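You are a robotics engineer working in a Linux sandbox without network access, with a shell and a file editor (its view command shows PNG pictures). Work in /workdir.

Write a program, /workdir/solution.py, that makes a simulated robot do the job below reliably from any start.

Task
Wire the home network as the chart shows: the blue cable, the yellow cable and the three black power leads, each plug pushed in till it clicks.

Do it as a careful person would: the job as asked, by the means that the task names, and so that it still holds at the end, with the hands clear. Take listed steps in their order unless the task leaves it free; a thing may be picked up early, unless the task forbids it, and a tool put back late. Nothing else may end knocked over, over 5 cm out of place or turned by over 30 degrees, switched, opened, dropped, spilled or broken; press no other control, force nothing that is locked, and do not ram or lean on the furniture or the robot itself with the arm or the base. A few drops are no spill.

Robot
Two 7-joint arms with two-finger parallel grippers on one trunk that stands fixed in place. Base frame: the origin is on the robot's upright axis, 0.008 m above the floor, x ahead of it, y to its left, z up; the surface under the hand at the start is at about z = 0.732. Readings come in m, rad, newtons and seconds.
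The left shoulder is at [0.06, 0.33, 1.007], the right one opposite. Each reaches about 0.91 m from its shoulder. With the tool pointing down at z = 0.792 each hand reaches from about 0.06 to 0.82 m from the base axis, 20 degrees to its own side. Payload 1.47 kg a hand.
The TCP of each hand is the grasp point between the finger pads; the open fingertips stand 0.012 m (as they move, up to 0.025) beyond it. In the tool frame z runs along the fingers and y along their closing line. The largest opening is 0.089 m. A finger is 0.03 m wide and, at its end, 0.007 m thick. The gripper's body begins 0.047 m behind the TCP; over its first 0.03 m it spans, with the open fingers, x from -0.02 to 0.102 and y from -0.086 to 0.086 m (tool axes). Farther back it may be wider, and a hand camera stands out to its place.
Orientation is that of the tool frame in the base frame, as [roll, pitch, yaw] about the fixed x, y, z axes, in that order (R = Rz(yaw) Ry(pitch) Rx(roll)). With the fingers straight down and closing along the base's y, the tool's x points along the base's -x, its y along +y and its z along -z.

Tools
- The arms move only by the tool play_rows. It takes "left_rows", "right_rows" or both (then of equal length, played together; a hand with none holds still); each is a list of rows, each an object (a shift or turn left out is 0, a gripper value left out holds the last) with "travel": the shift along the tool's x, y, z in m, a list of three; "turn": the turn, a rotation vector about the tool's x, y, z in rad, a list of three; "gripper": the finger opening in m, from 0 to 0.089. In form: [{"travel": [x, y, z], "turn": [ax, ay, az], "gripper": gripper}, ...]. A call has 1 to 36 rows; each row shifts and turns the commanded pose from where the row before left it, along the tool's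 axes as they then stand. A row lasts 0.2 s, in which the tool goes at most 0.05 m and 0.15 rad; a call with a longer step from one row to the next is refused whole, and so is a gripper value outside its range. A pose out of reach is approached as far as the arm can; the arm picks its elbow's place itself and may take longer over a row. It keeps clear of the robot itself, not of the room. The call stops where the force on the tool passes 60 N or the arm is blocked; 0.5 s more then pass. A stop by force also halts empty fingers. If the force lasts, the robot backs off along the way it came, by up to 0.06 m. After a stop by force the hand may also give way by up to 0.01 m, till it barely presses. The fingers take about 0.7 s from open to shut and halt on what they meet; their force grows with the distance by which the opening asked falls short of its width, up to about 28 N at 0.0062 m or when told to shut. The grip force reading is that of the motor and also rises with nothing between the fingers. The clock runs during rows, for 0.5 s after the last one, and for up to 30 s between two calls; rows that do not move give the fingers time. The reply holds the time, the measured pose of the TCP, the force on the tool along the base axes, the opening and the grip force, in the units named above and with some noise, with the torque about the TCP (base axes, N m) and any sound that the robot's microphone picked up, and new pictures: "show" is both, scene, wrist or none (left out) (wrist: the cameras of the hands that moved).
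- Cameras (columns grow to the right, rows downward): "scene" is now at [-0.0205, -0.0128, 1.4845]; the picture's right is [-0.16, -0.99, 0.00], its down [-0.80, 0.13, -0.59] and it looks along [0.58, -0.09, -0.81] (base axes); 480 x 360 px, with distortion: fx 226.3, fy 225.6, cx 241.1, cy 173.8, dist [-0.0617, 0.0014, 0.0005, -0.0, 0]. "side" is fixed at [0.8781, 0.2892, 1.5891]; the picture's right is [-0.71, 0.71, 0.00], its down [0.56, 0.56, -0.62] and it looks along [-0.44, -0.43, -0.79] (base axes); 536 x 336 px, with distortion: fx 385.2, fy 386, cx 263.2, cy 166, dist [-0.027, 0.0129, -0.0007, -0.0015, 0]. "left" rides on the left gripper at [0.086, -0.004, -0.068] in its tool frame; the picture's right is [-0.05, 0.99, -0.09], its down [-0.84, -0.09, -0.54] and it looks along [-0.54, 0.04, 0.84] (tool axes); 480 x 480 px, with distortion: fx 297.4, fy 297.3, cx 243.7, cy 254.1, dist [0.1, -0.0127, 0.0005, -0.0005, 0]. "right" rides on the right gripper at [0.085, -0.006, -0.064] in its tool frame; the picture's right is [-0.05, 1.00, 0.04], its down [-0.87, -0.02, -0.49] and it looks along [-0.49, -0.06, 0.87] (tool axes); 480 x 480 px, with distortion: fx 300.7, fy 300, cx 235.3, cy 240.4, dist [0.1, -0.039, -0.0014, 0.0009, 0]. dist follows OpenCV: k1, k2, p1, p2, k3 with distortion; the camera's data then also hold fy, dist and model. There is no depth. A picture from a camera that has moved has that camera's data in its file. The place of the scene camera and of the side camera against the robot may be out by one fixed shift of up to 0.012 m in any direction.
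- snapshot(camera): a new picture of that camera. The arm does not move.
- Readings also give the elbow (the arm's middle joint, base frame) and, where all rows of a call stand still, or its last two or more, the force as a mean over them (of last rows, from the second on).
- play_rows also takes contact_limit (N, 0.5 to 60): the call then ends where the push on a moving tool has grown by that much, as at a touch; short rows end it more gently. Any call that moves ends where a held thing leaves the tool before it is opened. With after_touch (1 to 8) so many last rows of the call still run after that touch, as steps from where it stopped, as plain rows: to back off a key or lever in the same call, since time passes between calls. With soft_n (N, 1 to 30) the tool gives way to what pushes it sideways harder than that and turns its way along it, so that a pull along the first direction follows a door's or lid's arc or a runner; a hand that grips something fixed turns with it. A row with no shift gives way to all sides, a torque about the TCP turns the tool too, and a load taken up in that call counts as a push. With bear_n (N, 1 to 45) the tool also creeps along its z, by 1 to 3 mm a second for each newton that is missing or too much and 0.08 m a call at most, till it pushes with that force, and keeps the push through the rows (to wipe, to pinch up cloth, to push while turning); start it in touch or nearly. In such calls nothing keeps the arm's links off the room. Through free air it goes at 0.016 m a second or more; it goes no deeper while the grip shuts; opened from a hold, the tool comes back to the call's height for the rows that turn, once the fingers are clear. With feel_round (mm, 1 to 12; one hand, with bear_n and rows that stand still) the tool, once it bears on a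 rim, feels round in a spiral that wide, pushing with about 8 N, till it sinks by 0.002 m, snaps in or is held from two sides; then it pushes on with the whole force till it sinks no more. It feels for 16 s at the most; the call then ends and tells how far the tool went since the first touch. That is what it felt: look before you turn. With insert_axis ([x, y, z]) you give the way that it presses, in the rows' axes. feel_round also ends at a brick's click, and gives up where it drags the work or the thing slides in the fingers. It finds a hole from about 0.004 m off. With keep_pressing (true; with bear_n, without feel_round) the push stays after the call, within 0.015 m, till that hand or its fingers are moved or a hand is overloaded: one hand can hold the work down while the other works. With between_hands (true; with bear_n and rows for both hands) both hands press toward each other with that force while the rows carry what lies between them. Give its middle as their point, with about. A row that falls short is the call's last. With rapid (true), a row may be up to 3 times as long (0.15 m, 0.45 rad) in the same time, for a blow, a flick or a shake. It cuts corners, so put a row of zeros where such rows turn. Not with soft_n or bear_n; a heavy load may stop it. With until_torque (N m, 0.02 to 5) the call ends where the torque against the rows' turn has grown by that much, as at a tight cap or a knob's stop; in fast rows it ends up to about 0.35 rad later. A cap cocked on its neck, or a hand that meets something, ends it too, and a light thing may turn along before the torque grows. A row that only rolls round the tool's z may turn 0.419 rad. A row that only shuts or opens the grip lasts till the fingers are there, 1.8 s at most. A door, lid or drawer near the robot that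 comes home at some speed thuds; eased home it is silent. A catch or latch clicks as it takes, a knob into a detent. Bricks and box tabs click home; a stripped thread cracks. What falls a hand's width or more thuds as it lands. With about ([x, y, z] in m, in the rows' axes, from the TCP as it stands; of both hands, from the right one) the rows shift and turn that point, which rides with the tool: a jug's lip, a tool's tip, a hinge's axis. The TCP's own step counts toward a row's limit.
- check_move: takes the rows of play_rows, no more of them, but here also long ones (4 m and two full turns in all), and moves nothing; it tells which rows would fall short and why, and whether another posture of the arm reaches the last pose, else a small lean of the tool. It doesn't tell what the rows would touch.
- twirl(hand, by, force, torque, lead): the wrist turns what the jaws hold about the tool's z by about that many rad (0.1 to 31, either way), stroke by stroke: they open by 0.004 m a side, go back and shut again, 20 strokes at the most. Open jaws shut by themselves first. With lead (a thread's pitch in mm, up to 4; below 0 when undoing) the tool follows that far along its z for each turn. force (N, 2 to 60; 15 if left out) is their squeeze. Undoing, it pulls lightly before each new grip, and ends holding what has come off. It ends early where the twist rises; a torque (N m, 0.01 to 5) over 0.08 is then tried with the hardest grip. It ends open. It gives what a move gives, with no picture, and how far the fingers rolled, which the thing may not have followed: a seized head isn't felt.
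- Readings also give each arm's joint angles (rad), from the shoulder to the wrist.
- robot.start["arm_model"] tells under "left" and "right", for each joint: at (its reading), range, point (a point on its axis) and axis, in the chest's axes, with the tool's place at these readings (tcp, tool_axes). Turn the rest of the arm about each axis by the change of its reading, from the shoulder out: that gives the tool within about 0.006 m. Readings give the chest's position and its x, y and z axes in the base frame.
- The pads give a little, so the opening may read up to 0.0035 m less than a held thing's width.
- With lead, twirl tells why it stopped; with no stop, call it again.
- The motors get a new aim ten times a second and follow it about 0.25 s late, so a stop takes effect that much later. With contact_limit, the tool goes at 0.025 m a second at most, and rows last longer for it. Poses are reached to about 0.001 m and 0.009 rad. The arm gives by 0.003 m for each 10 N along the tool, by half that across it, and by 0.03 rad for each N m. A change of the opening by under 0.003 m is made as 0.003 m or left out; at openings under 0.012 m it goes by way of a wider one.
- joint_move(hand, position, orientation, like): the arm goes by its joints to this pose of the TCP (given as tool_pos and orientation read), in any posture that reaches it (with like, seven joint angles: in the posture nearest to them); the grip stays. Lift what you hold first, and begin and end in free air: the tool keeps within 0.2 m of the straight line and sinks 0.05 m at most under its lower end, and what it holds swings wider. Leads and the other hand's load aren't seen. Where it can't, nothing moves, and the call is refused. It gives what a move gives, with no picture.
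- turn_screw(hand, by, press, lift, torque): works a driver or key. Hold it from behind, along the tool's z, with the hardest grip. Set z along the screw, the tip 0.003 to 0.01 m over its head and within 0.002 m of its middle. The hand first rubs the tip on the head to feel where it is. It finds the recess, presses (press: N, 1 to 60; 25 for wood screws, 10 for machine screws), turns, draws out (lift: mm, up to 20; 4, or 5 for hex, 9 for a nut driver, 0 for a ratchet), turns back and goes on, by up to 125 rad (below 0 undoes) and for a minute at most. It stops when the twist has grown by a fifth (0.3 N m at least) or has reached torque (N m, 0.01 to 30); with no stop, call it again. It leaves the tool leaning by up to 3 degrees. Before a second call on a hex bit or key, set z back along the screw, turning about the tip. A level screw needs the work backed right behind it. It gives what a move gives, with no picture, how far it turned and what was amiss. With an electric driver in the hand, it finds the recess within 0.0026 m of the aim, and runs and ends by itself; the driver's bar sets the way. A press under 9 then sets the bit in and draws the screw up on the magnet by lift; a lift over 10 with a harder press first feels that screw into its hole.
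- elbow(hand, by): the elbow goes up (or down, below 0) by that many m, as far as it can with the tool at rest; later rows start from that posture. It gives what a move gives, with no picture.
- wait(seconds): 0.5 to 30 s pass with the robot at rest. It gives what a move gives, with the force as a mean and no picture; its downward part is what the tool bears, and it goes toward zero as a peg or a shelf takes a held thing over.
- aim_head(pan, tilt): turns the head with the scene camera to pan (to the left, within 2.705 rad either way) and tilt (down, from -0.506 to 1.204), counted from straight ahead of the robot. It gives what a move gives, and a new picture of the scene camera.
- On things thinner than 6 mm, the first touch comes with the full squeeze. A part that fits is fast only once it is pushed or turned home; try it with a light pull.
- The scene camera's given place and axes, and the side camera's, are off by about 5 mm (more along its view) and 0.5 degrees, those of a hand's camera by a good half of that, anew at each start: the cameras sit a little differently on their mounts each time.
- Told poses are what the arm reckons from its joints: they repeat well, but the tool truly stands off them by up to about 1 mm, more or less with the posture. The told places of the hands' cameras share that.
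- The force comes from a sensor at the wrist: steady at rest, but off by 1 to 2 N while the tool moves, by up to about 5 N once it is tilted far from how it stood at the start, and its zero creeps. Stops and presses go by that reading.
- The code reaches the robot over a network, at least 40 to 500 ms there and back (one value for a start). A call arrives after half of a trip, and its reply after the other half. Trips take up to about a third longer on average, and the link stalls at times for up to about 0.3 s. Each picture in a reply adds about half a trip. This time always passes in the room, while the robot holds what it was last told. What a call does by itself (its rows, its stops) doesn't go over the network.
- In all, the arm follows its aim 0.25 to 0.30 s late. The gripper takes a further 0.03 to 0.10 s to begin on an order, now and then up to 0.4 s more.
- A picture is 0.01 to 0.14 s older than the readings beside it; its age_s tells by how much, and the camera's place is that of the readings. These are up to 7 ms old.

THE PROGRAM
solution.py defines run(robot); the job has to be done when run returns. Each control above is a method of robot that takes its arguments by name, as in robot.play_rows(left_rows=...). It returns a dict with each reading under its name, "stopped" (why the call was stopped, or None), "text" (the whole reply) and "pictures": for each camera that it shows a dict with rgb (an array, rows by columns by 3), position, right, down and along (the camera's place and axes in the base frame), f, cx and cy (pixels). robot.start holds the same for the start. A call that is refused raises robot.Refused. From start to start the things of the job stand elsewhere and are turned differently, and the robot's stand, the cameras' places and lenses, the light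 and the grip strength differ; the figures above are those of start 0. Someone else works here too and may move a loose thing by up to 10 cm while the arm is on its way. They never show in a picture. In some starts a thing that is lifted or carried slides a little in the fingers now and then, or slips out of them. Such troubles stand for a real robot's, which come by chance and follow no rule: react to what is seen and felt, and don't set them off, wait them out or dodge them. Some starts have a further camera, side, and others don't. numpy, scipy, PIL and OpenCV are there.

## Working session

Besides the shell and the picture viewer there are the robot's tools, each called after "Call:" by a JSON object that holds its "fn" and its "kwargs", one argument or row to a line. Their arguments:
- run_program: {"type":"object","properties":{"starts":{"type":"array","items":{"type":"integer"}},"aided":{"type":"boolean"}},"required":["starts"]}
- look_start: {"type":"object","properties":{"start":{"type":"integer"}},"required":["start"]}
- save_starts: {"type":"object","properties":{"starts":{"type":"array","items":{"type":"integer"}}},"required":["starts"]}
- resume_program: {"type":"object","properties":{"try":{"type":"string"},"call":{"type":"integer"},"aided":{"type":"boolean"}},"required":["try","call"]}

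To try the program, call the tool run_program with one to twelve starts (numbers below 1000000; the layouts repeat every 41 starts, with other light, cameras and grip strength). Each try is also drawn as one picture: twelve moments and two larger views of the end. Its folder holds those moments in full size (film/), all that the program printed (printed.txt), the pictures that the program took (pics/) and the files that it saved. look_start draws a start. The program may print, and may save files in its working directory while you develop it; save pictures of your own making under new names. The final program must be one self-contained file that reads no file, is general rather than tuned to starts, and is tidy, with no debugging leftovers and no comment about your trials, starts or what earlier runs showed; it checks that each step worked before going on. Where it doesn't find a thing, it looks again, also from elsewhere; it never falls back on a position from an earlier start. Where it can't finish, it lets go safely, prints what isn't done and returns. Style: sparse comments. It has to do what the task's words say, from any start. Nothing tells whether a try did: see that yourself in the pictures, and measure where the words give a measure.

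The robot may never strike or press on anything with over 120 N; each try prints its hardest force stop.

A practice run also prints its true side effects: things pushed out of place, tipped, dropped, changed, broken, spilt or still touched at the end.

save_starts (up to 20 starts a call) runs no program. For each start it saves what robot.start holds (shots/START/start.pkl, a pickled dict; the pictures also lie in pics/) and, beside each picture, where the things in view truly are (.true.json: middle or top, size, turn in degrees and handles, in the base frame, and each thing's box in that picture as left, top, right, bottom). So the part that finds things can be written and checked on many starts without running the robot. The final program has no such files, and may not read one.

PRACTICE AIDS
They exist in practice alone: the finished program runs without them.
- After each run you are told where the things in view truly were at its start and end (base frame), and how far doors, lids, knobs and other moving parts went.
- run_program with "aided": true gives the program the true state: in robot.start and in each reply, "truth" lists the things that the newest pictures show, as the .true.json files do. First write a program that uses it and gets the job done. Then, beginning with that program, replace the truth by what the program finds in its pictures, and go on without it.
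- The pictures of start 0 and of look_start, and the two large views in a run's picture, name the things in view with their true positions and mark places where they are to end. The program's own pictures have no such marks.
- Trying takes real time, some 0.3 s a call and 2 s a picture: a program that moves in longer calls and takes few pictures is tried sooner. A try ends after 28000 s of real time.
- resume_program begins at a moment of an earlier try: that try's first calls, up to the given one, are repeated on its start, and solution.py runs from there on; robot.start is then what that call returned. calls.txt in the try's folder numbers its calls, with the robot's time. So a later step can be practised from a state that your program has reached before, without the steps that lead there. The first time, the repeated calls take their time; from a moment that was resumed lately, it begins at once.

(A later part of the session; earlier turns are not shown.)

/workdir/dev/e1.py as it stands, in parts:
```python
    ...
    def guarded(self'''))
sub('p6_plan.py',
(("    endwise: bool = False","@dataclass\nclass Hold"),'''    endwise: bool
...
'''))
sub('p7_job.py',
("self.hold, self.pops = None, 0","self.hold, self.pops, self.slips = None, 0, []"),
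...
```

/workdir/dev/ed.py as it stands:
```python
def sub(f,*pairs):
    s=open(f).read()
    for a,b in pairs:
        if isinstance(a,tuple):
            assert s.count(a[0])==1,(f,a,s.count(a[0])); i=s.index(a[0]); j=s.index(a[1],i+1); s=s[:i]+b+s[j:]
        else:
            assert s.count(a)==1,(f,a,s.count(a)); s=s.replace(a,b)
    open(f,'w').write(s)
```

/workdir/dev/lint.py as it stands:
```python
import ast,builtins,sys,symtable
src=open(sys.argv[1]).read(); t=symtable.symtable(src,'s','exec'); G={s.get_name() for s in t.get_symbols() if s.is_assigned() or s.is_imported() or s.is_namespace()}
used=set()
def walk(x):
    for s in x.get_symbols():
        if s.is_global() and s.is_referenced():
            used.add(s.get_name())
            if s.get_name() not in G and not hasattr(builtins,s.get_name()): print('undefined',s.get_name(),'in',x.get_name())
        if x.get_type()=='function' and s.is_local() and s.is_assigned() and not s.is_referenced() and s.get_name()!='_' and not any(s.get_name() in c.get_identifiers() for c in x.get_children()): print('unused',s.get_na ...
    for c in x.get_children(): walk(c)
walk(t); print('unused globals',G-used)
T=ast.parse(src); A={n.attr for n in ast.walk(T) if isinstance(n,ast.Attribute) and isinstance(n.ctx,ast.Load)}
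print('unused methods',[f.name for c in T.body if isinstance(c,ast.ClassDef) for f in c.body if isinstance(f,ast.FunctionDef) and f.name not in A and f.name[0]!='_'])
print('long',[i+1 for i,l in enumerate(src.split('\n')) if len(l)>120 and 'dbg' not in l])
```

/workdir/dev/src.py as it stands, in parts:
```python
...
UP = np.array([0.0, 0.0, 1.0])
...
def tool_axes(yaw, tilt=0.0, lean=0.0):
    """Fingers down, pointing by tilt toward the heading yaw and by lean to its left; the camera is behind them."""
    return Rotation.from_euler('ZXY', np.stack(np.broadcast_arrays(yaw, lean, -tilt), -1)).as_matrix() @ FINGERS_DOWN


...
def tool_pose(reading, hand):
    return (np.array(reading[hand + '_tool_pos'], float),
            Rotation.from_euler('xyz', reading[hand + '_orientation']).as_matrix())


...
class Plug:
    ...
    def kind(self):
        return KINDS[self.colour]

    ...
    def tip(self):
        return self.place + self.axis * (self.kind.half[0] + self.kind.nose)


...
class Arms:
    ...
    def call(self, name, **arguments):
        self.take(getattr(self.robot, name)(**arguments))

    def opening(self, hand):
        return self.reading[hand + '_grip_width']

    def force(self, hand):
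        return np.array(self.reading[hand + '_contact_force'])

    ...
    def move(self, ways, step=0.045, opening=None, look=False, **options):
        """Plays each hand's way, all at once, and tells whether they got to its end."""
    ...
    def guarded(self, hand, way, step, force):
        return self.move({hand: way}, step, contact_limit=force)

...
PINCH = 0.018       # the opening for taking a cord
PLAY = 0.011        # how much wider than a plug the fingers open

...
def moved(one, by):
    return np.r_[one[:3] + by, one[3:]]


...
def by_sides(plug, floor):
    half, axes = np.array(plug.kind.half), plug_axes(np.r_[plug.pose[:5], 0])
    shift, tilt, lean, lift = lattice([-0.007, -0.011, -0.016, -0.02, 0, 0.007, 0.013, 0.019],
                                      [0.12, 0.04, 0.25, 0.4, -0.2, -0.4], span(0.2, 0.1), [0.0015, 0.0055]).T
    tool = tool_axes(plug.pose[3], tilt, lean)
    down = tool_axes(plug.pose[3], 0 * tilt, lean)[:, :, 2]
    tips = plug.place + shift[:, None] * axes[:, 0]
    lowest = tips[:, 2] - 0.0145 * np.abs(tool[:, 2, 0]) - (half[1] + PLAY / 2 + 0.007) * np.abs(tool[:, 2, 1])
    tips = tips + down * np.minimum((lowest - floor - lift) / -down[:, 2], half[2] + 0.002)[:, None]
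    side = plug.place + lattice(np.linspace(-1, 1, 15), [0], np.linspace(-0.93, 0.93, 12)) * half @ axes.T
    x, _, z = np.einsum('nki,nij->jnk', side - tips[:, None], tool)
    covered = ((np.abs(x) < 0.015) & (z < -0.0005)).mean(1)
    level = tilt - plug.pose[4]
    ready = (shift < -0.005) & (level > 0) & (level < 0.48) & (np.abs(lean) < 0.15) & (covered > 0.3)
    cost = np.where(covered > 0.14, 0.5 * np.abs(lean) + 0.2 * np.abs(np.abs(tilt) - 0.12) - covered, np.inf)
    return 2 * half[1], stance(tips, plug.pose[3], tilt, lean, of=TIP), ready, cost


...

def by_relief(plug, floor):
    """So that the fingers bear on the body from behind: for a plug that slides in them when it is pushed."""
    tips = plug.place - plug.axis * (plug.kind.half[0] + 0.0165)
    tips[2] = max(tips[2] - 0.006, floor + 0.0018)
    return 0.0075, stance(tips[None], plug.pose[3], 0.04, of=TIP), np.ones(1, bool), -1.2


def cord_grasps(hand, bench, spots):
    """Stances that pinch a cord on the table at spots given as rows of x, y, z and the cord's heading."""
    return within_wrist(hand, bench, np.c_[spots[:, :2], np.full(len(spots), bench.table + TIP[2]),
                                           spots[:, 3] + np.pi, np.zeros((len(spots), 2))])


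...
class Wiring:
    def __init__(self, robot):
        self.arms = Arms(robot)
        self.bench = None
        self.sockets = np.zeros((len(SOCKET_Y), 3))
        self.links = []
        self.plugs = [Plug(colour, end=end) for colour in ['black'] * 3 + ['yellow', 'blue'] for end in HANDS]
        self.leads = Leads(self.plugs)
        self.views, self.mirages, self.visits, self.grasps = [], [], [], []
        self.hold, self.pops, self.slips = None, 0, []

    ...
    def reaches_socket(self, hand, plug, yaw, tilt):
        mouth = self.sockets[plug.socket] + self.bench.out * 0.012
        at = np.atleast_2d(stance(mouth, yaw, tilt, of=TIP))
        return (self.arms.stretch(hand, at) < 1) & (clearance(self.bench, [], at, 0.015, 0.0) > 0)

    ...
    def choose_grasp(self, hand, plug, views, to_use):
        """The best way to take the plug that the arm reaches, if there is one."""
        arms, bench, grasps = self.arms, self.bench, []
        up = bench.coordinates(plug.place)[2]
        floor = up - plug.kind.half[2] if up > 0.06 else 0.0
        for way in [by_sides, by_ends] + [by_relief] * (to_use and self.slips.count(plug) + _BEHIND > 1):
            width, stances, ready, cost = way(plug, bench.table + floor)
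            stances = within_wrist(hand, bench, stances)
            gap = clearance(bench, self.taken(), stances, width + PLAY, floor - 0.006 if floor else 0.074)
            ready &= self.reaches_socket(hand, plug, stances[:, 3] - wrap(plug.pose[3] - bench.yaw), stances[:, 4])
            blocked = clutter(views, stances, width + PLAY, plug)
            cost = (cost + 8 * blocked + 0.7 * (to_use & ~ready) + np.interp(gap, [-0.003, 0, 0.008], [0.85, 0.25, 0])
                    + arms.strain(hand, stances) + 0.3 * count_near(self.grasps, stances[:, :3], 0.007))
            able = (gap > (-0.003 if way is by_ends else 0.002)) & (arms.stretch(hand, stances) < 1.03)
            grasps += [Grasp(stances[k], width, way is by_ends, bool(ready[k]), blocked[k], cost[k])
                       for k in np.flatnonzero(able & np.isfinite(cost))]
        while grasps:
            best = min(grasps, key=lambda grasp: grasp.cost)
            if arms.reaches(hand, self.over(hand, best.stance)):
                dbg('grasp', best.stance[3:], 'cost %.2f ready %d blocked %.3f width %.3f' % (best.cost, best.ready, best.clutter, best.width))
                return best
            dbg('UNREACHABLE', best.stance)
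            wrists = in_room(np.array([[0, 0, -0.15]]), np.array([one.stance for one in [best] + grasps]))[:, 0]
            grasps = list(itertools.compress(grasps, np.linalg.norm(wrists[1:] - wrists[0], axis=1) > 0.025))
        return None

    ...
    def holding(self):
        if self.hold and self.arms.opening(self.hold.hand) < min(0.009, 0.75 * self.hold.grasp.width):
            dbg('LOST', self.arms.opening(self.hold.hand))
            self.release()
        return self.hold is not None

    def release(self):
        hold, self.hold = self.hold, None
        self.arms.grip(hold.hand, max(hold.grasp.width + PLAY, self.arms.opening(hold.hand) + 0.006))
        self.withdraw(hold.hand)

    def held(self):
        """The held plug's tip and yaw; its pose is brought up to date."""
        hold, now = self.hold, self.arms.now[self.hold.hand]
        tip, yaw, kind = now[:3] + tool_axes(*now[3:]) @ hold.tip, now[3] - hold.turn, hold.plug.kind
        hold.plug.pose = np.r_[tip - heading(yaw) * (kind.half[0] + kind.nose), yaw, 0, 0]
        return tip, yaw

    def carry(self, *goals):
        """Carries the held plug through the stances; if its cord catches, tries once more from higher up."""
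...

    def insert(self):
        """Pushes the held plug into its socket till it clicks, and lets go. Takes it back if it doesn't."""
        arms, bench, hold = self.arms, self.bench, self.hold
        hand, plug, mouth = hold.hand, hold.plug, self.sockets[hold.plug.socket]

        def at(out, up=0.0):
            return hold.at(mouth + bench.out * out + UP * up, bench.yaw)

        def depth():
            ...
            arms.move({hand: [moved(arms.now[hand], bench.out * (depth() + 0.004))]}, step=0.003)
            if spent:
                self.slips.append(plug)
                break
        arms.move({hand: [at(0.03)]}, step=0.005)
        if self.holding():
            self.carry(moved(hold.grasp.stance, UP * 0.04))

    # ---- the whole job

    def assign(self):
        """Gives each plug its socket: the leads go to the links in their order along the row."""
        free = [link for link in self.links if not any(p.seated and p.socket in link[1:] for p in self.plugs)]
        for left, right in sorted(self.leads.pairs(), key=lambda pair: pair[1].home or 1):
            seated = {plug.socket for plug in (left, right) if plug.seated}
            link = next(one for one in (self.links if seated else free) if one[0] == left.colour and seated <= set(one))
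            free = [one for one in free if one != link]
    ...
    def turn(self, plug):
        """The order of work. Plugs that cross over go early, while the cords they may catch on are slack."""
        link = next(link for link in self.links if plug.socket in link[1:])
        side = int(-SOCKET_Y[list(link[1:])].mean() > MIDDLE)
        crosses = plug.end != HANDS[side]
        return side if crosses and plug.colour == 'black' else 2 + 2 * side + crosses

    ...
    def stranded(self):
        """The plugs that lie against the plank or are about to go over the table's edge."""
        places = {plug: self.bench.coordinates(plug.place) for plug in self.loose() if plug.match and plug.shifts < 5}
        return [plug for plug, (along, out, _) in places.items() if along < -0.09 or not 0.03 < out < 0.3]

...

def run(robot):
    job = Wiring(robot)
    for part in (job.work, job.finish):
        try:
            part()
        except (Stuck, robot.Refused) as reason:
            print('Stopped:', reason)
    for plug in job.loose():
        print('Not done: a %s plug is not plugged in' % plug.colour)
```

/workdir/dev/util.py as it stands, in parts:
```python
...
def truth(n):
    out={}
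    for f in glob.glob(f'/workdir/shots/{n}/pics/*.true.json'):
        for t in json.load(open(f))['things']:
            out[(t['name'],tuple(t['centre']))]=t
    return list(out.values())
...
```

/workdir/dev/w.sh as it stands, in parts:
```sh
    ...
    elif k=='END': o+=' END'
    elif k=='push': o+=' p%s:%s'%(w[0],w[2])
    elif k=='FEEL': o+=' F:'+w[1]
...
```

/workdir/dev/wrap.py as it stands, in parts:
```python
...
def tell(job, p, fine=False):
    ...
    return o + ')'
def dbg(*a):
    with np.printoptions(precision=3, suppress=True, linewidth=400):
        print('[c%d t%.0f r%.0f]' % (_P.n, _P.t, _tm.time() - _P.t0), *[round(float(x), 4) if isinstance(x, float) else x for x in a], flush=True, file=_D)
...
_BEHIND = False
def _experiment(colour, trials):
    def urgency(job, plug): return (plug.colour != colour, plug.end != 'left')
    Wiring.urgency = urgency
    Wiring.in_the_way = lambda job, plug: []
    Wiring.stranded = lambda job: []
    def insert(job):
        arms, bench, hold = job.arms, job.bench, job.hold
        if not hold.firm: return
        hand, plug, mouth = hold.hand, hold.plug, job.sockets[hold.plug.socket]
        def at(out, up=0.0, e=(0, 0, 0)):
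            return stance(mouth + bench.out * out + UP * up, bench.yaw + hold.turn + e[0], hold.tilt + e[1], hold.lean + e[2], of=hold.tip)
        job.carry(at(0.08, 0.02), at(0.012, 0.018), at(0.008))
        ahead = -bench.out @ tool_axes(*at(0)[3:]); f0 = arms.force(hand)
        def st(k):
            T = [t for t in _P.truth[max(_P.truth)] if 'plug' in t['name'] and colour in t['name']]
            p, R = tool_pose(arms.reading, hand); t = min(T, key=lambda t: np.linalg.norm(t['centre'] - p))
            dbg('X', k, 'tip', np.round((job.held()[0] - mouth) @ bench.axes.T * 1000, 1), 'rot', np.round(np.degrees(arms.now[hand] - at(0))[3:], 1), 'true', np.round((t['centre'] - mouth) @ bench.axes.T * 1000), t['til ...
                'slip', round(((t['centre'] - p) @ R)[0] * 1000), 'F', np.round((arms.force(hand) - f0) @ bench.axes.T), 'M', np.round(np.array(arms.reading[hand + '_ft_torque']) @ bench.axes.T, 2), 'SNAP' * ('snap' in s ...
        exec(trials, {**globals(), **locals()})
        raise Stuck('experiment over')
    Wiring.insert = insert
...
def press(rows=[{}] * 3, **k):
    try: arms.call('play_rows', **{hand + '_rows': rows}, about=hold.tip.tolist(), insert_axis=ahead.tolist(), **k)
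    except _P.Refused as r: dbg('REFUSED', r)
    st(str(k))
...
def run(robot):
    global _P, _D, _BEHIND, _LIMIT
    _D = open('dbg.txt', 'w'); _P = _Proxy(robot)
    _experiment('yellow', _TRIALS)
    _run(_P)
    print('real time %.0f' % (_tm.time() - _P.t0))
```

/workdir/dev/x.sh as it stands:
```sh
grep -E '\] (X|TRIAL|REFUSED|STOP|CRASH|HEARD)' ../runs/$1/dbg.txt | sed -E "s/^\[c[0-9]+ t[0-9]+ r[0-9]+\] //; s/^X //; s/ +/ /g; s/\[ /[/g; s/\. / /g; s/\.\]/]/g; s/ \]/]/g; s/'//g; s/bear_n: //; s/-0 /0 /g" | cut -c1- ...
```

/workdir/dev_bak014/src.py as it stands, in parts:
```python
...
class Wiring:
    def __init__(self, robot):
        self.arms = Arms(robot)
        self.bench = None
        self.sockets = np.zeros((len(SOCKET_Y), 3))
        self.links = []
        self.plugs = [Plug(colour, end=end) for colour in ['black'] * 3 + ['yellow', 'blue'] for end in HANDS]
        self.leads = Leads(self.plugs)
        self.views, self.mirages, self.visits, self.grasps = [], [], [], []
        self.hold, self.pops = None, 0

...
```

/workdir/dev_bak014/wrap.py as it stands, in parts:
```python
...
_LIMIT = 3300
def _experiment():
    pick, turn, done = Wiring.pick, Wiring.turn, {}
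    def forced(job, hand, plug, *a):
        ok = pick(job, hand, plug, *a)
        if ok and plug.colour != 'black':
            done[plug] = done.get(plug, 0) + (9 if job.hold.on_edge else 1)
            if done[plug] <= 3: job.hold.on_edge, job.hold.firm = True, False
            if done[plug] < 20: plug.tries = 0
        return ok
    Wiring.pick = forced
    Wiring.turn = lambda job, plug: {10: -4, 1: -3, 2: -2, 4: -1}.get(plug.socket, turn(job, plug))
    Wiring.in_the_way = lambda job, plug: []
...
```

```bash
cd /workdir/dev; sh x.sh 017_start25 | tail -n +61 | cut -c1-120; echo; sh x.sh 017_start32 | grep -v -E 'STOP|^out|^ready' | sed 's/ M .*\]//' | cut -c1-120
```

```text
HEARD snap
{19} tip [-0.2 -17.3 -0.9] rot [-0.1 3.7 0.5] true [0 13 -0] 1 0 slip -4 F [-3 20 4] M [-0.26 -0.14 0.15] SNAP
out tip [-0.4 -8.4 0.6] rot [0 4.9 0.2] true [0 21 1] 0 0 slip -5 F [0 -4 -6] M [-0.17 -0.07 0.03] 
TRIAL (0, -0.09, 0) w
HEARD pop
ready tip [0.4 9.3 2.3] rot [-0.3 -4.9 -0.2] true [0 39 8] -10 -1 slip -4 F [0 0 0] M [-0.02 -0.07 0.01] 
p8 tip [-0.2 -7.5 -0.8] rot [0.1 -5.3 0] true [-1 22 5] -11 0 slip -5 F [1 0 -0] M [0.1 -0.11 0.01] 
{10} tip [-0.2 -12.9 -4.2] rot [-0.2 -6 0.4] true [0 17 1] -1 0 slip -4 F [-1 10 -1] M [-0.14 -0.08 0.03] 
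HEARD snap
{14} tip [-0.5 -17.9 -5.3] rot [-0.2 -6.1 0.3] true [0 13 -0] 0 0 slip -3 F [-2 13 1] M [-0.26 -0.11 0.07] SNAP
HEARD pop
out tip [-0.1 -6.2 -1.9] rot [0 -5.1 -0] true [0 24 3] -1 0 slip -4 F [0 0 -1] M [-0.01 -0.03 0.02] 

TRIAL (0, 0, 0) s
p8 tip [-0.2 -0.4 0.3] rot [0.1 0.2 0.1] true [0 24 1] 1 0 slip -9 F [0 0 1] 
{10, soft_n: 1} tip [0.3 -7.5 0.4] rot [-0.1 -1 0.2] true [0 17 1] 0 0 slip -9 F [0 10 1] 
HEARD snap
{14, soft_n: 1} tip [0 -12.1 0.5] rot [0.1 -0.3 0] true [0 12 1] 1 0 slip -9 F [0 13 0] SNAP
HEARD pop
TRIAL (0, 0.09, 0) s
p8 tip [0.4 -1.6 1.1] rot [0.2 5.2 0] true [1 23 -1] 5 0 slip -9 F [0 1 0] 
{10, soft_n: 1} tip [0.4 -5.5 0.4] rot [-0.2 4.5 0.2] true [0 19 -1] 6 0 slip -9 F [0 10 -0] 
{14, soft_n: 1} tip [0.4 -5.6 0.7] rot [-0.1 5.3 0.7] true [0 19 -1] 6 0 slip -9 F [-1 14 -2] 
{19, soft_n: 1} tip [0.5 -6.7 2] rot [-0.3 7.8 0.8] true [0 19 -1] 6 0 slip -7 F [0 18 -4] 
TRIAL (0, -0.09, 0) s
p8 tip [0 -1.3 -0.2] rot [0.1 -5.3 -0.2] true [0 25 1] -13 0 slip -7 F [0 1 0] 
{10, soft_n: 1} tip [0.1 -1.3 -0.2] rot [-0.1 -6 -0.1] true [0 24 2] -13 0 slip -8 F [0 11 2] 
{14, soft_n: 1} tip [0 -1.4 0.4] rot [-0.3 -4.5 0.4] true [0 24 2] -12 0 slip -8 F [1 13 0] 
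{19, soft_n: 1} tip [0.2 -1.9 0.5] rot [-0.1 -2.7 0.7] true [0 25 1] -10 0 slip -6 F [-1 20 0] 
TRIAL (0, 0, 0.09) s
p8 tip [0.6 -1.7 -0.9] rot [-0.1 -0.4 5.3] true [1 25 -1] -8 0 slip -7 F [0 0 0] 
{10, soft_n: 1} tip [0.6 -1.8 -0.2] rot [-0.4 -0.7 5.3] true [0 25 -1] -8 0 slip -6 F [0 10 0] 
{14, soft_n: 1} tip [0.4 -1.8 -0.4] rot [-0.4 0.8 5.3] true [0 25 -1] -7 0 slip -6 F [0 15 0] 
{19, soft_n: 1} tip [0.4 -2 0.2] rot [-0.2 2.9 5.1] true [0 25 -2] -5 0 slip -6 F [0 19 -2] 
TRIAL (0.09, 0, 0) s
p8 tip [0.4 -2.2 -0.6] rot [4.9 -0.4 0.4] true [3 25 -1] -8 5 slip -6 F [0 1 0] 
{10, soft_n: 1} tip [0 -2.1 -0.4] rot [4.6 -0.7 -0.1] true [2 25 -1] -8 5 slip -6 F [1 9 0] 
{14, soft_n: 1} tip [0 -2.1 -0.4] rot [4.4 -0.2 0.1] true [2 25 -1] -7 4 slip -6 F [1 15 -0] 
{19, soft_n: 1} tip [-0.3 -2.5 1.2] rot [3.8 2.3 -0.2] true [2 25 -1] -5 4 slip -6 F [1 17 -2] 
TRIAL (0, 0.09, 0) f
p8 tip [0.2 -3.2 -1.1] rot [0 5.2 0.2] true [0 25 -4] -3 0 slip -5 F [0 1 -0] 
{10, feel_round: 2} tip [1.5 -3.2 -2.8] rot [-0.3 4.7 0.3] true [1 25 -6] -4 0 slip -5 F [2 8 1] 
{14, feel_round: 2} tip [-0.2 -3.5 -3.5] rot [-0.1 5 0.8] true [-1 25 -7] -3 0 slip -4 F [1 6 -1] 
{19, feel_round: 2} tip [-1.6 -3.6 -4.3] rot [-0.1 5 1] true [-2 25 -7] -3 0 slip -4 F [0 8 2] 
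TRIAL (0, -0.09, 0) f
p8 tip [0.2 -4.5 0.2] rot [0 -5.1 0.2] true [0 24 2] -13 0 slip -5 F [0 1 0] 
{10, feel_round: 2} tip [0.2 -7.9 3.9] rot [-0.1 -6.1 -0.1] true [-1 21 7] -14 0 slip -4 F [1 8 2] 
{14, feel_round: 2} tip [0.2 -8.1 4.1] rot [-0.3 -5.7 0.6] true [0 21 6] -14 0 slip -4 F [3 7 5] 
{19, feel_round: 2} tip [0.2 -8 3.3] rot [-0.6 -5.6 3.4] true [0 22 6] -13 0 slip -3 F [1 8 4] 
TRIAL (0, 0.09, 0) w
p8 tip [0.8 -4.4 -0.5] rot [-0.2 4.9 0.3] true [1 25 -3] -2 0 slip -4 F [0 1 -0] 
{10} tip [1.1 -4.5 -2.1] rot [-0.4 4.6 -0.2] true [1 25 -5] -2 0 slip -4 F [1 8 0] 
{14} tip [1.5 -4.9 -2.6] rot [-0.3 4 0.4] true [1 25 -5] -3 0 slip -3 F [-1 15 1] 
{19} tip [1.6 -6.8 -4] rot [-0.2 3.8 0.1] true [2 25 -6] -1 0 slip -2 F [0 18 -0] 
TRIAL (0, -0.09, 0) w
p8 tip [0 -9.3 0.9] rot [-0.1 -5 0.1] true [0 23 4] -7 0 slip -1 F [-1 3 4] 
{10} tip [0.5 -15.9 -3] rot [0.1 -5.9 0.5] true [0 17 1] 0 0 slip 0 F [0 9 1] 
{14} tip [0.5 -16.1 -3.2] rot [0 -5.9 0.1] true [0 17 1] 0 0 slip 0 F [-1 12 3] 
{19} tip [0.4 -15.7 -3.7] rot [-0.1 -6 0.2] true [0 17 1] 0 0 slip 0 F [-1 18 4] 
```

```bash
cd /workdir/dev; cat > /tmp/e.py <<'E'
from ed import sub
sub('p6_plan.py', (("def by_relief(","def cord_grasps("),""),
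 ("PLAY = 0.011 ","ROCKING = np.array([1, 1, -1, -1, -1, -1, 1, 1]) / 2\nPLAY = 0.011 "),
 ("0.5 * np.abs(lean)","0.9 * np.abs(lean)"))
sub('p7_job.py',
 ("self.hold, self.pops, self.slips = None, 0, []","self.hold, self.pops = None, 0"),
 ("[by_sides, by_ends] + [by_relief] * (to_use and self.slips.count(plug) + _BEHIND > 1)","(by_sides, by_ends)"),
 ("not 0.03 < out < 0.3]","not 0.03 < out < 0.28]"),
 (("    def insert(self):","    # ---- the whole job"),'''    def before_socket(self, out, up=0.0):
        return self.hold.at(self.sockets[self.hold.plug.socket] + self.bench.out * out + UP * up, self.bench.yaw)

    def depth(self):
        return (self.sockets[self.hold.plug.socket] - self.held()[0]) @ self.bench.out

    def push(self, force):
        hand, further = self.hold.hand, self.hold.plug.kind.nose - self.depth() + 0.005 + force * 0.0003
        self.arms.guarded(hand, [moved(self.arms.now[hand], -self.bench.out * further)], 0.002, force)
        dbg('push', force, 'depth %.1f' % (self.depth() * 1000), truly(self))

    def bear(self, force, rocking=False, **options):
        """Presses the plug toward its socket, giving way sideways. Rocking frees a plug that is wedged."""
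        hand = self.hold.hand
        axes = self.bench.axes @ tool_axes(*self.arms.now[hand][3:])
        turns = [swing * part * axis for swing, axis in zip((0.1, 0.07, 0.05), axes) for part in ROCKING if rocking]
        self.arms.call('play_rows', **{hand + '_rows': [{}] * 6 + [{'turn': turn.tolist()} for turn in turns]},
                       bear_n=force, about=self.hold.tip.tolist(), insert_axis=(-axes[1]).tolist(), **options)
        dbg('push', ('F' if options else 'R' if rocking else 'B') + str(force), 'depth %.1f' % (self.depth() * 1000), truly(self))

    def press_home(self):
        """Presses ever harder, feeling for the hole where the plug stands on its rim. Tells whether it clicked."""
        arms, hold, clicks = self.arms, self.hold, self.arms.sounds.count('snap')

        def clicked():
            return arms.sounds.count('snap') > clicks
        self.push(14)
        for rise in (0.0, 0.003, -0.003, None):
            for press, *how in ((self.bear, 9, True), (self.bear, 16), (self.bear, 21), (self.bear, 13, True),
                                (self.bear, 27), (self.push, 46)):
                if not clicked() and 0.002 < self.depth() < hold.plug.kind.nose + 0.004:
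                    press(*how)
            if clicked() or rise is None or self.depth() > hold.plug.kind.nose + 0.002:
                return clicked()
            self.draw_back(0.004)
            arms.guarded(hold.hand, [self.before_socket(0.004, rise)], 0.003, 25)
            self.bear(12, feel_round=6)

    def draw_back(self, out):
        hand = self.hold.hand
        self.arms.move({hand: [moved(self.arms.now[hand], self.bench.out * (self.depth() + out))]}, step=0.003)

    def insert(self):
        """Pushes the held plug into its socket till it clicks, and lets go. Takes it back if it doesn't."""
        hold, at = self.hold, self.before_socket
        if not hold.firm or not self.reaches_socket(hold.hand, hold.plug, *at(0)[3:5])[0]:
            return
        if not self.carry(at(0.08, 0.02), at(0.012, 0.018), at(0.008)):
            return
        self.arms.guarded(hold.hand, [at(0.004)], 0.003, 10)
        dbg('before', tell(self, hold.plug, True), truly(self))
        hold.plug.seated = self.press_home()
        if hold.plug.seated:
            dbg('SEATED', hold.plug.socket)
            self.release()
            return
        self.draw_back(0.03)
        if self.holding():
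            self.carry(moved(hold.grasp.stance, UP * 0.04))

'''))
sub('wrap.py',
 ("def dbg(","""def truly(job):
    h = job.hold; b = job.bench; p, R = tool_pose(job.arms.reading, h.hand); mouth = job.sockets[h.plug.socket]
    o = 'tip %s rot %s F %s w %.1f' % (np.round((job.held()[0] - mouth) @ b.axes.T * 1000, 1), np.round(np.degrees(job.arms.now[h.hand] - job.before_socket(0))[3:]).astype(int), np.round(job.arms.force(h.hand) @ b.axes.T).astype(int), job.arms.opening(h.hand) * 1000)
    T = [t for t in _P.truth.get(_P.n, []) if 'plug' in t['name'] and h.plug.colour in t['name']]
    if T:
        t = min(T, key=lambda t: np.linalg.norm(t['centre'] - p))
        o += ' true %s %d %d slip %d' % (np.round((t['centre'] - mouth) @ b.axes.T * 1000).astype(int), t['tilt'] - 90, t['yaw'] + 90 - np.degrees(b.yaw), ((t['centre'] - p) @ R)[0] * 1000)
    return o
def dbg("""),
 (("def _experiment(","def run(robot):"),'''def _experiment():
    insert, rng = Wiring.insert, np.random.default_rng(int(_P.start['left_tool_pos'][0] * 1e4))
    def spoiled(job):
        h = job.hold
        if h.plug.tries < 2:
            e = rng.uniform(-1, 1, 5) * [0.16, 0.08, 0.05, 0.002, 0.003]; dbg('SPOIL', e)
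            h.tilt += e[0]; h.lean += e[1]; h.turn += e[2]; h.tip = h.tip + [e[3], 0, e[4]]
        insert(job)
    Wiring.insert = spoiled
'''),("_experiment('yellow', _TRIALS)","_experiment()"))
E
cp wrap.py wrap_exp17.py; PYTHONPATH=. python3 /tmp/e.py; sh build.sh; python3 lint.py src.py | grep -v -E 'unused|dbg|tell|truly'
```

```text
long [544, 602, 1050]
```

Call:
{"fn": "run_program", "kwargs": {
  "starts": [32,16,40,19,17,23],
  "aided": true
}}

```text
start 32: the program ran to its end; ended at 1145 s after 465 calls; force stops 0; side effects: none; picture: runs/018_start32/film.png
truly, at the start (base frame, m): blue network cable middle [0.314, -0.007, 0.74]; blue network plug middle [0.407, 0.269, 0.744], turned -36.0 degrees; blue network plug middle [0.288, -0.306, 0.744], turned 178.0 degrees; yellow network cable middle [0.397, 0.06, 0.74]; yellow network plug middle [0.497, 0.259, 0.744], turned -30.0 degrees; yellow network plug middle [0.328, -0.15, 0.744], turned 166.0 degrees; black power lead middle [0.443, -0.154, 0.739]; black power plug middle [0.495, 0.117, 0.743], turned -13.0 degrees; black power plug middle [0.419, -0.432, 0.743], turned 166.0 degrees; black power lead middle [0.422, -0.084, 0.742]; black power plug middle [0.393, 0.181, 0.743], turned 0.0 degrees; black power plug middle [0.402, -0.343, 0.743], turned -135.0 degrees; black power lead middle [0.522, -0.11, 0.739]; black power plug middle [0.562, 0.165, 0.743], turned 5.0 degrees; black power plug middle [0.521, -0.387, 0.743], turned 179.0 degrees
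truly, at the end (base frame, m): blue network cable middle [0.41, -0.202, 0.757]; blue network plug middle [0.552, -0.029, 0.781], turned -96.0 degrees; blue network plug middle [0.52, -0.404, 0.781], turned -95.0 degrees; yellow network cable middle [0.446, 0.109, 0.76]; yellow network plug middle [0.567, 0.15, 0.781], turned -95.0 degrees; yellow network plug middle [0.559, 0.059, 0.781], turned -96.0 degrees; black power lead middle [0.435, -0.235, 0.76]; black power plug middle [0.53, -0.264, 0.781], turned -95.0 degrees; black power lead middle [0.448, 0.019, 0.758]; black power plug middle [0.57, 0.21, 0.781], turned 72.0 degrees; black power plug middle [0.537, -0.168, 0.781], turned -94.0 degrees; black power lead middle [0.402, -0.12, 0.754]; black power plug middle [0.545, -0.075, 0.781], turned -95.0 degrees
real time 1551

start 16: the program ran to its end; ended at 1556 s after 566 calls; force stops 1, the hardest at 62 N; side effects: none; picture: runs/018_start16/film.png
truly, at the start (base frame, m): blue network cable middle [0.317, 0.104, 0.746]; blue network plug middle [0.338, 0.397, 0.747], turned -19.0 degrees; blue network plug middle [0.358, -0.185, 0.747], turned 154.0 degrees; yellow network cable middle [0.34, 0.115, 0.745]; yellow network plug middle [0.403, 0.323, 0.747], turned -33.0 degrees; yellow network plug middle [0.346, -0.104, 0.747], turned -174.0 degrees; black power lead middle [0.337, 0.038, 0.743]; black power plug middle [0.281, 0.314, 0.746], turned 9.0 degrees; black power plug middle [0.394, -0.237, 0.746], turned -168.0 degrees; black power lead middle [0.492, 0.019, 0.743]; black power plug middle [0.405, 0.282, 0.746], turned 25.0 degrees; black power plug middle [0.54, -0.252, 0.746], turned 176.0 degrees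; black power lead middle [0.488, 0.062, 0.743]; black power plug middle [0.469, 0.299, 0.746], turned 46.0 degrees; black power plug middle [0.466, -0.189, 0.746], turned -165.0 degrees
truly, at the end (base frame, m): blue network cable middle [0.428, -0.071, 0.755]; blue network plug middle [0.542, 0.118, 0.784], turned -90.0 degrees; blue network plug middle [0.547, -0.259, 0.784], turned -90.0 degrees; yellow network cable middle [0.457, 0.195, 0.764]; yellow network plug middle [0.54, 0.297, 0.784], turned -88.0 degrees; yellow network plug middle [0.541, 0.206, 0.784], turned -88.0 degrees; black power lead middle [0.441, 0.028, 0.756]; black power plug middle [0.541, 0.072, 0.784], turned -90.0 degrees; black power plug middle [0.543, -0.07, 0.784], turned -89.0 degrees; black power lead middle [0.478, -0.088, 0.763]; black power plug middle [0.543, -0.118, 0.784], turned -128.0 degrees; black power plug middle [0.544, -0.213, 0.784], turned -89.0 degrees; black power lead middle [0.464, 0.128, 0.758]; black power plug middle [0.538, 0.356, 0.784], turned -87.0 degrees; black power plug middle [0.542, -0.022, 0.784], turned -89.0 degrees
real time 2406

start 40: the program ran to its end; ended at 1208 s after 478 calls; force stops 1, the hardest at 67 N; side effects: none; picture: runs/018_start40/film.png
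truly, at the start (base frame, m): blue network cable middle [0.33, -0.111, 0.753]; blue network plug middle [0.274, 0.185, 0.755], turned 17.0 degrees; blue network plug middle [0.322, -0.409, 0.755], turned 166.0 degrees; yellow network cable middle [0.303, 0.094, 0.755]; yellow network plug middle [0.304, 0.279, 0.76], turned 41.0 degrees; yellow network plug middle [0.257, -0.12, 0.755], turned 171.0 degrees; black power lead middle [0.333, 0.017, 0.752]; black power plug middle [0.402, 0.289, 0.754], turned -12.0 degrees; black power plug middle [0.258, -0.251, 0.754], turned 152.0 degrees; black power lead middle [0.352, 0.096, 0.751]; black power plug middle [0.376, 0.373, 0.754], turned 1.0 degrees; black power plug middle [0.402, -0.172, 0.754], turned -157.0 degrees; black power lead middle [0.48, -0.028, 0.751]; black power plug middle [0.52, 0.241, 0.754], turned -13.0 degrees; black power plug middle [0.49, -0.269, 0.754], turned -132.0 degrees
truly, at the end (base frame, m): blue network cable middle [0.412, -0.127, 0.767]; blue network plug middle [0.546, 0.045, 0.792], turned -95.0 degrees; blue network plug middle [0.511, -0.33, 0.792], turned -96.0 degrees; yellow network cable middle [0.468, 0.136, 0.775]; yellow network plug middle [0.562, 0.223, 0.792], turned -95.0 degrees; yellow network plug middle [0.554, 0.132, 0.792], turned -93.0 degrees; black power lead middle [0.403, -0.191, 0.768]; black power plug middle [0.522, -0.19, 0.792], turned -95.0 degrees; black power plug middle [0.513, -0.285, 0.793], turned -95.0 degrees; black power lead middle [0.461, 0.086, 0.764]; black power plug middle [0.566, 0.283, 0.792], turned -95.0 degrees; black power plug middle [0.531, -0.094, 0.792], turned -96.0 degrees; black power lead middle [0.406, -0.064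, 0.765]; black power plug middle [0.539, 0.0, 0.792], turned -96.0 degrees; black power plug middle [0.527, -0.142, 0.792], turned -95.0 degrees
real time 1855

start 19: the program ran to its end; ended at 1516 s after 524 calls; force stops 6, the hardest at 87 N; side effects: none; picture: runs/018_start19/film.png
truly, at the start (base frame, m): blue network cable middle [0.232, -0.201, 0.735]; blue network plug middle [0.262, 0.101, 0.739], turned -1.0 degrees; blue network plug middle [0.229, -0.499, 0.739], turned -162.0 degrees; yellow network cable middle [0.385, 0.05, 0.736]; yellow network plug middle [0.372, 0.268, 0.739], turned -8.0 degrees; yellow network plug middle [0.357, -0.169, 0.739], turned 162.0 degrees; black power lead middle [0.406, -0.2, 0.736]; black power plug middle [0.475, 0.052, 0.738], turned -28.0 degrees; black power plug middle [0.367, -0.462, 0.738], turned -171.0 degrees; black power lead middle [0.452, 0.003, 0.734]; black power plug middle [0.432, 0.284, 0.738], turned 4.0 degrees; black power plug middle [0.47, -0.278, 0.738], turned -176.0 degrees; black power lead middle [0.379, -0.135, 0.735]; black power plug middle [0.313, 0.124, 0.738], turned 40.0 degrees; black power plug middle [0.44, -0.389, 0.738], turned -136.0 degrees; wiring chart middle [0.763, -0.127, 0.857], turned -87.0 degrees
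truly, at the end (base frame, m): blue network cable middle [0.383, -0.189, 0.751]; blue network plug middle [0.512, -0.008, 0.777], turned -92.0 degrees; blue network plug middle [0.506, -0.385, 0.776], turned -91.0 degrees; yellow network cable middle [0.4, 0.105, 0.755]; yellow network plug middle [0.514, 0.171, 0.776], turned -92.0 degrees; yellow network plug middle [0.513, 0.079, 0.776], turned -90.0 degrees; black power lead middle [0.438, -0.236, 0.75]; black power plug middle [0.506, -0.244, 0.775], turned -91.0 degrees; black power plug middle [0.506, -0.34, 0.776], turned -90.0 degrees; black power lead middle [0.411, 0.029, 0.748]; black power plug middle [0.513, 0.231, 0.775], turned -91.0 degrees; black power plug middle [0.508, -0.149, 0.776], turned -91.0 degrees; black power lead middle [0.409, -0.057, 0.752]; black power plug middle [0.51, -0.054, 0.776], turned -92.0 degrees; black power plug middle [0.508, -0.196, 0.776], turned -91.0 degrees
real time 2334

start 17: the program ran to its end; ended at 871 s after 343 calls; force stops 1, the hardest at 66 N; side effects: none; picture: runs/018_start17/film.png
truly, at the start (base frame, m): blue network cable middle [0.465, 0.021, 0.737]; blue network plug middle [0.492, 0.323, 0.74], turned -5.0 degrees; blue network plug middle [0.438, -0.281, 0.74], turned 175.0 degrees; yellow network cable middle [0.395, 0.14, 0.737]; yellow network plug middle [0.45, 0.348, 0.74], turned -13.0 degrees; yellow network plug middle [0.412, -0.065, 0.74], turned -152.0 degrees; black power lead middle [0.501, -0.083, 0.736]; black power plug middle [0.493, 0.189, 0.74], turned -6.0 degrees; black power plug middle [0.425, -0.329, 0.74], turned 129.0 degrees; black power lead middle [0.549, 0.009, 0.736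]; black power plug middle [0.582, 0.27, 0.74], turned -33.0 degrees; black power plug middle [0.535, -0.257, 0.74], turned 164.0 degrees; black power lead middle [0.575, 0.029, 0.736]; black power plug middle [0.622, 0.268, 0.74], turned -32.0 degrees; black power plug middle [0.56, -0.235, 0.74], turned 165.0 degrees
truly, at the end (base frame, m): blue network cable middle [0.525, -0.127, 0.752]; blue network plug middle [0.67, 0.045, 0.778], turned -98.0 degrees; blue network plug middle [0.63, -0.33, 0.777], turned -97.0 degrees; yellow network cable middle [0.568, 0.18, 0.756]; yellow network plug middle [0.689, 0.223, 0.778], turned -97.0 degrees; yellow network plug middle [0.679, 0.132, 0.777], turned -94.0 degrees; black power lead middle [0.544, -0.158, 0.755]; black power plug middle [0.643, -0.19, 0.778], turned -97.0 degrees; black power plug middle [0.633, -0.284, 0.778], turned 5.0 degrees; black power lead middle [0.544, -0.009, 0.75]; black power plug middle [0.663, 0.0, 0.778], turned -98.0 degrees; black power plug middle [0.648, -0.142, 0.778], turned -95.0 degrees; black power lead middle [0.571, 0.107, 0.748]; black power plug middle [0.694, 0.282, 0.778], turned -96.0 degrees; black power plug middle [0.653, -0.094, 0.777], turned -97.0 degrees
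real time 1202

start 23: the program ran to its end; ended at 1752 s after 596 calls; force stops 0; side effects: none; picture: runs/018_start23/film.png
truly, at the start (base frame, m): blue network cable middle [0.343, -0.18, 0.752]; blue network plug middle [0.279, 0.105, 0.755], turned 30.0 degrees; blue network plug middle [0.327, -0.479, 0.755], turned 175.0 degrees; yellow network cable middle [0.363, 0.073, 0.752]; yellow network plug middle [0.345, 0.293, 0.755], turned 6.0 degrees; yellow network plug middle [0.433, -0.133, 0.755], turned -149.0 degrees; black power lead middle [0.46, -0.17, 0.75]; black power plug middle [0.446, 0.066, 0.754], turned -51.0 degrees; black power plug middle [0.47, -0.427, 0.754], turned -172.0 degrees; black power lead middle [0.389, 0.006, 0.75]; black power plug middle [0.404, 0.278, 0.754], turned 11.0 degrees; black power plug middle [0.447, -0.251, 0.754], turned -141.0 degrees; black power lead middle [0.539, -0.021, 0.75]; black power plug middle [0.453, 0.227, 0.754], turned 3.0 degrees; black power plug middle [0.567, -0.28, 0.754], turned 149.0 degrees
truly, at the end (base frame, m): blue network cable middle [0.457, -0.132, 0.767]; blue network plug middle [0.562, 0.071, 0.792], turned -84.0 degrees; blue network plug middle [0.604, -0.304, 0.792], turned -84.0 degrees; yellow network cable middle [0.432, 0.189, 0.771]; yellow network plug middle [0.542, 0.249, 0.792], turned -85.0 degrees; yellow network plug middle [0.552, 0.159, 0.792], turned -84.0 degrees; black power lead middle [0.478, -0.16, 0.771]; black power plug middle [0.587, -0.164, 0.792], turned -84.0 degrees; black power plug middle [0.597, -0.259, 0.792], turned -69.0 degrees; black power lead middle [0.454, 0.096, 0.764]; black power plug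 middle [0.533, 0.309, 0.793], turned -85.0 degrees; black power plug middle [0.576, -0.069, 0.792], turned -83.0 degrees; black power lead middle [0.504, -0.056, 0.765]; black power plug middle [0.565, 0.025, 0.792], turned -85.0 degrees; black power plug middle [0.581, -0.116, 0.793], turned -84.0 degrees
real time 2051
```

```bash
cd /workdir/dev; sed -i "s/elif k=='push': o+=' p%s:%s'%(w\[0\],w\[2\])/elif k=='push': o+=' %s%s:%.0f'%('p'*w[0].isdigit(),w[0],float(w[2]))/" w.sh
cat > s.sh <<'E'
#!/bin/sh
# s.sh run starts... : only the steps that were not plain
r=$1; shift
for s in "$@"; do echo "== $s"; ./w.sh ${r}_start$s | sed 's/ JOINT_MOVE//g; s/ERR [-0-9. ]* t9[01] //' | grep -v -E '^c[0-9]+ F . [a-z0-9(),!-]*>[0-9]+ g1/[.0-9]* (PAIRS1 )?(p14:[-0-9]* )(F12:[0-9]* )?(R9:[0-9]* )?(B16:[0-9]* )?(B21:[0-9]* )?OK$' | grep -v -E '^c[0-9]+ [SF] . [a-z0-9(),!-]*>[0-9]+ g0/[.0-9]* (END )?(PAIRS1 )?lay\([^)]*\)$' | cut -c1-230 | tail -n +2; done
E
./s.sh 018 32 16 40 19 17 23
```

```text
== 32
c46 S r a5(572,18,7,-81)->7 g0/.008 END lay(615,150,-86 c0.00) SHORT SNAG SHORT SHORT SNAG SHORT <thud> SHORT MIX
c87 F l a4(105,83,7,76)->8 g0/.034 short0.0003 spare-0.0120
c123 F r a4(107,65,7,61)->8 g1/.050 p14:2 R9:4 B16:4 B21:5 R13:8 OK
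c148 F l a2(88,208,7,91)->5 g1/.002 p14:1 F12:2 R9:4 B16:3 B21:4 R13:6 B27:9 OK
c277 F r l7(384,232,7,-92)->2 g1/.002 p14:-1 F12:4 R9:8 B16:8 B21:8 R13:14 OK
c303 F r a5(645,153,7,-118)->7 g0/.064 short0.0103 spare-1.0000
c319 S r a3(656,136,7,-111)!->9 g0/.045 short0.0107 spare-1.0000
c352 F r a5(647,152,7,-118)->7 g1/.000 p14:3 R9:4 B16:4 B21:6 R13:9 OK
c394 F r u9(642,230,7,-77)->10 g1/.000 p14:-3 F12:4 R9:7 B16:7 B21:8 R13:15 OK
c421 F l u8(134,262,7,94)->4 g1/.000 p14:2 R9:10 B16:10 B21:11 R13:17 OK
== 16
c28 S r a5(606,17,5,-94)->9 g0/.001 END PAIRS2 lay(645,120,-89 c0.00)
c52 F r a1(544,91,7,-75)->6 g1/.016 PAIRS1 p14:3 R9:3 B16:3 B21:3 R13:4 B27:4 STOP:n row 12 (right hand): the force on the t p46:12 lay(540,140,-76 c0.00)
c110 S r a5(413,10,7,66)->9 tow0.0815/0.0815 pinch0.0029
c149 F l a4(102,132,7,108)->8 g1/.000 p14:0 F12:1 F12:1 F12:1 lay(150,160,100 c0.00)
c279 F l a2(74,121,7,104)->0 g1/.000 p14:2 R9:3 B16:3 B21:5 R13:7 OK
c323 F r l7(414,209,7,-98)->2 g0/.000 short0.0007 spare-0.0009 END lay(360,250,-98 c0.00) STOP:n row 3 (right hand): the held thing left SNAG LOST
c341 F r l7(403,211,7,-98)->2 ERR -2.2 1.2 -2.7 1 t92 g0/.000 short0.0003 spare-0.0009 END lay(435,100,-69 c0.00) STOP:n row 2 (right hand): the held thing left SNAG LOST
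c359 F r l7(403,213,7,-98)->2 ERR -2.2 1.5 -2.7 0 t92 g0/.063 lay(435,100,-70 c0.00)
c378 F r l7(428,101,7,-79)->2 g1/.000 p14:3 R9:6 B16:6 B21:6 R13:12 OK
c480 F r u9(530,231,7,-135)->10 g1/.000 lay(555,190,-108 c0.00)
== 40
c114 F l a2(8,177,7,83)->8 g1/.000 p14:5 R9:6 B16:6 B21:6 R13:8 B27:11 OK
c195 F l l6(68,274,7,128)->1 g1/.010 p14:2 F12:4 R9:5 B16:5 B21:6 R13:9 B27:9 STOP:n row 11 (left hand): the force on the to p46:18 lay(30,240,103 c0.00)
c228 F l l6(-36,270,7,117)->1 g1/.022 short0.0006 spare0.0050 lay(-30,220,103 c0.00)
c247 F l l6(-30,219,7,110)->1 UNREACHABLE g0/.000 short0.0010 spare-0.0010 END lay(-30,170,100 c0.00)
c308 F r l7(347,250,7,-111)->2 ERR -2.6 1.1 -1.6 1 t89 g1/.131 tow0.0476/0.0476 pinch0.004
c373 F r u9(691,190,7,-99)->10 g1/.000 lay(705,150,-104 c0.00)
c410 F r a1(553,274,7,-96)->9 g1/.000 p14:4 R9:4 B16:4 B21:4 R13:6 B27:6 p46:15 OK
c435 F l u8(105,164,7,91)->4 g1/.120 short0.0031 spare0.0002 p14:7 R9:14 OK
== 19
c63 F r a5(505,50,7,-89)->6 g1/.000 p14:-0 F12:-0 F12:0 F12:0 lay(555,80,-58 c0.00)
c117 F r a4(168,44,7,68)->8 g1/.000 p14:4 R9:5 B16:5 B21:5 R13:6 B27:6 p46:10 F12:10 R9:8 B16:8 B21:8 R13:8 B27:8 STOP:n row 9 (right hand): the force on the to p46:16 lay(180,120,62 c0.00)
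c178 F l a2(108,211,7,131)->5 g1/.005 p14:2 F12:3 R9:3 B16:3 B21:3 R13:4 B27:4 STOP:n row 12 (left hand): the force on the to p46:8 F12:5 R9:5 B16:5 B21:5 R13:6 B27:6 STOP:n row 10 (left hand): the force on the to p46:8 F12:5 R9:6
c268 F l a0(-22,79,7,109)->0 g1/.000 p14:2 R9:3 B16:4 B21:4 R13:4 B27:4 STOP:n row 12 (left hand): the force on the to p46:9 OK
c293 F l l6(-9,219,7,98)->1 g1/.006 p14:2 R9:5 B16:5 B21:6 R13:11 OK
c316 F r l7(426,168,7,-92)->2 g0/.000 short0.0011 spare-0.0009 END lay(390,200,-98 c0.00)
c335 F r l7(386,197,7,-100)->2 g1/.035 p14:4 R9:4 B16:5 B21:5 R13:5 B27:10 OK
c359 F r a3(462,145,7,-77)->7 g1/.073 STOP:n row 4 (right hand): the held thing left SNAG p14:0 F12:5 R9:5 B16:5 B21:5 R13:6 B27:6 p46:14 lay(465,100,-74 c0.00)
c415 F r a3(474,109,7,-51)->7 g1/.037 p14:0 F12:4 R9:4 B16:4 B21:4 R13:6 B27:6 p46:10 OK STOP:n row 1 (right hand): the force on the to
c444 F r u9(720,249,7,-70)->10 g1/.000 lay(705,210,-70 c0.00)
c481 F l u8(135,274,7,90)->4 g1/.014 p14:3 R9:6 B16:6 B21:6 R13:13 OK
== 17
c99 F l a4(-16,91,7,114)->0 g1/.000 p14:3 R9:4 B16:4 B21:5 R13:6 B27:11 STOP:n row 8 (left hand): the force on the too p46:13 lay(-15,130,102 c0.00)
c147 F l l6(-34,264,7,84)->1 g1/.000 p14:1 F12:4 R9:4 B16:5 B21:8 R13:16 OK
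c218 F r u9(584,207,7,-91)->10 g1/.000 lay(585,250,-94 c0.00)
c236 F r a3(632,220,7,-140)->9 g1/.000 lay(675,190,-115 c0.00)
c254 F r a3(677,192,7,-106)->9 g1/.000 p14:8 OK SHORT SHORT
c277 F r u9(589,248,7,-91)->10 g1/.000 SHORT p14:8 SHORT R9:12 OK SHORT SHORT SHORT SHORT
c305 F l u8(124,224,7,88)->4 SHORT SHORT g1/.052 p14:-3 F12:4 R9:11 OK
== 23
c83 S l l6(-129,239,7,117)!->1 ERR -2.1 -0.5 10.8 -3 t74 g0/.002 MOVED shortinf spare-1.0000
c95 S l l6(-128,239,7,113)!->1 ERR -2.1 -0.6 10.8 -3 t74 g0/.001 short0.0011 spare-0.0150
c110 S l l6(-130,239,7,113)!->1 ERR -1.9 -1.1 8.8 -2 t79 g0/.000 tow0.0875/0.0875 pinch0.0045
c167 S l l6(-129,238,7,121)!->1 ERR -2.7 -0.3 9.8 -2 t77 g0/.000 short0.0004 spare-0.0290
c182 F r a3(546,162,7,-55)->6 g1/.000 p14:0 F12:5 R9:5 B16:5 B21:6 R13:7 B27:7 p46:16 lay(585,190,-51 c0.00)
c237 F l a0(229,128,7,31)->8 g1/.120 short0.0091 spare-1.0000
c251 S l l7(285,122,7,-88)->2 g0/.000 lay(435,190,-77 c0.00) SNAG
c330 F l a2(44,149,7,102)->0 g1/.000 p14:3 R9:5 B16:5 B21:5 R13:9 OK
c377 F r l7(395,204,7,-88)->2 g1/.000 p14:0 F12:4 R9:6 B16:7 B21:7 R13:9 B27:13 OK
c422 F r a5(598,186,7,-137)->7 g1/.000 p14:3 R9:4 B16:7 B21:8 OK SHORT SHORT
c449 F r a1(726,170,7,-111)!->9 g1/.000 p14:1 F12:2 F12:2 R9:3 B16:4 B21:7 OK
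c477 F r u9(750,248,7,-96)->10 g1/.000 lay(750,200,-88 c0.00)
c516 F l u8(131,262,7,98)->4 g1/.000 p14:-1 F12:2 R9:3 B16:3 B21:4 R13:6 B27:6 p46:18 lay(180,220,101 c0.00)
```

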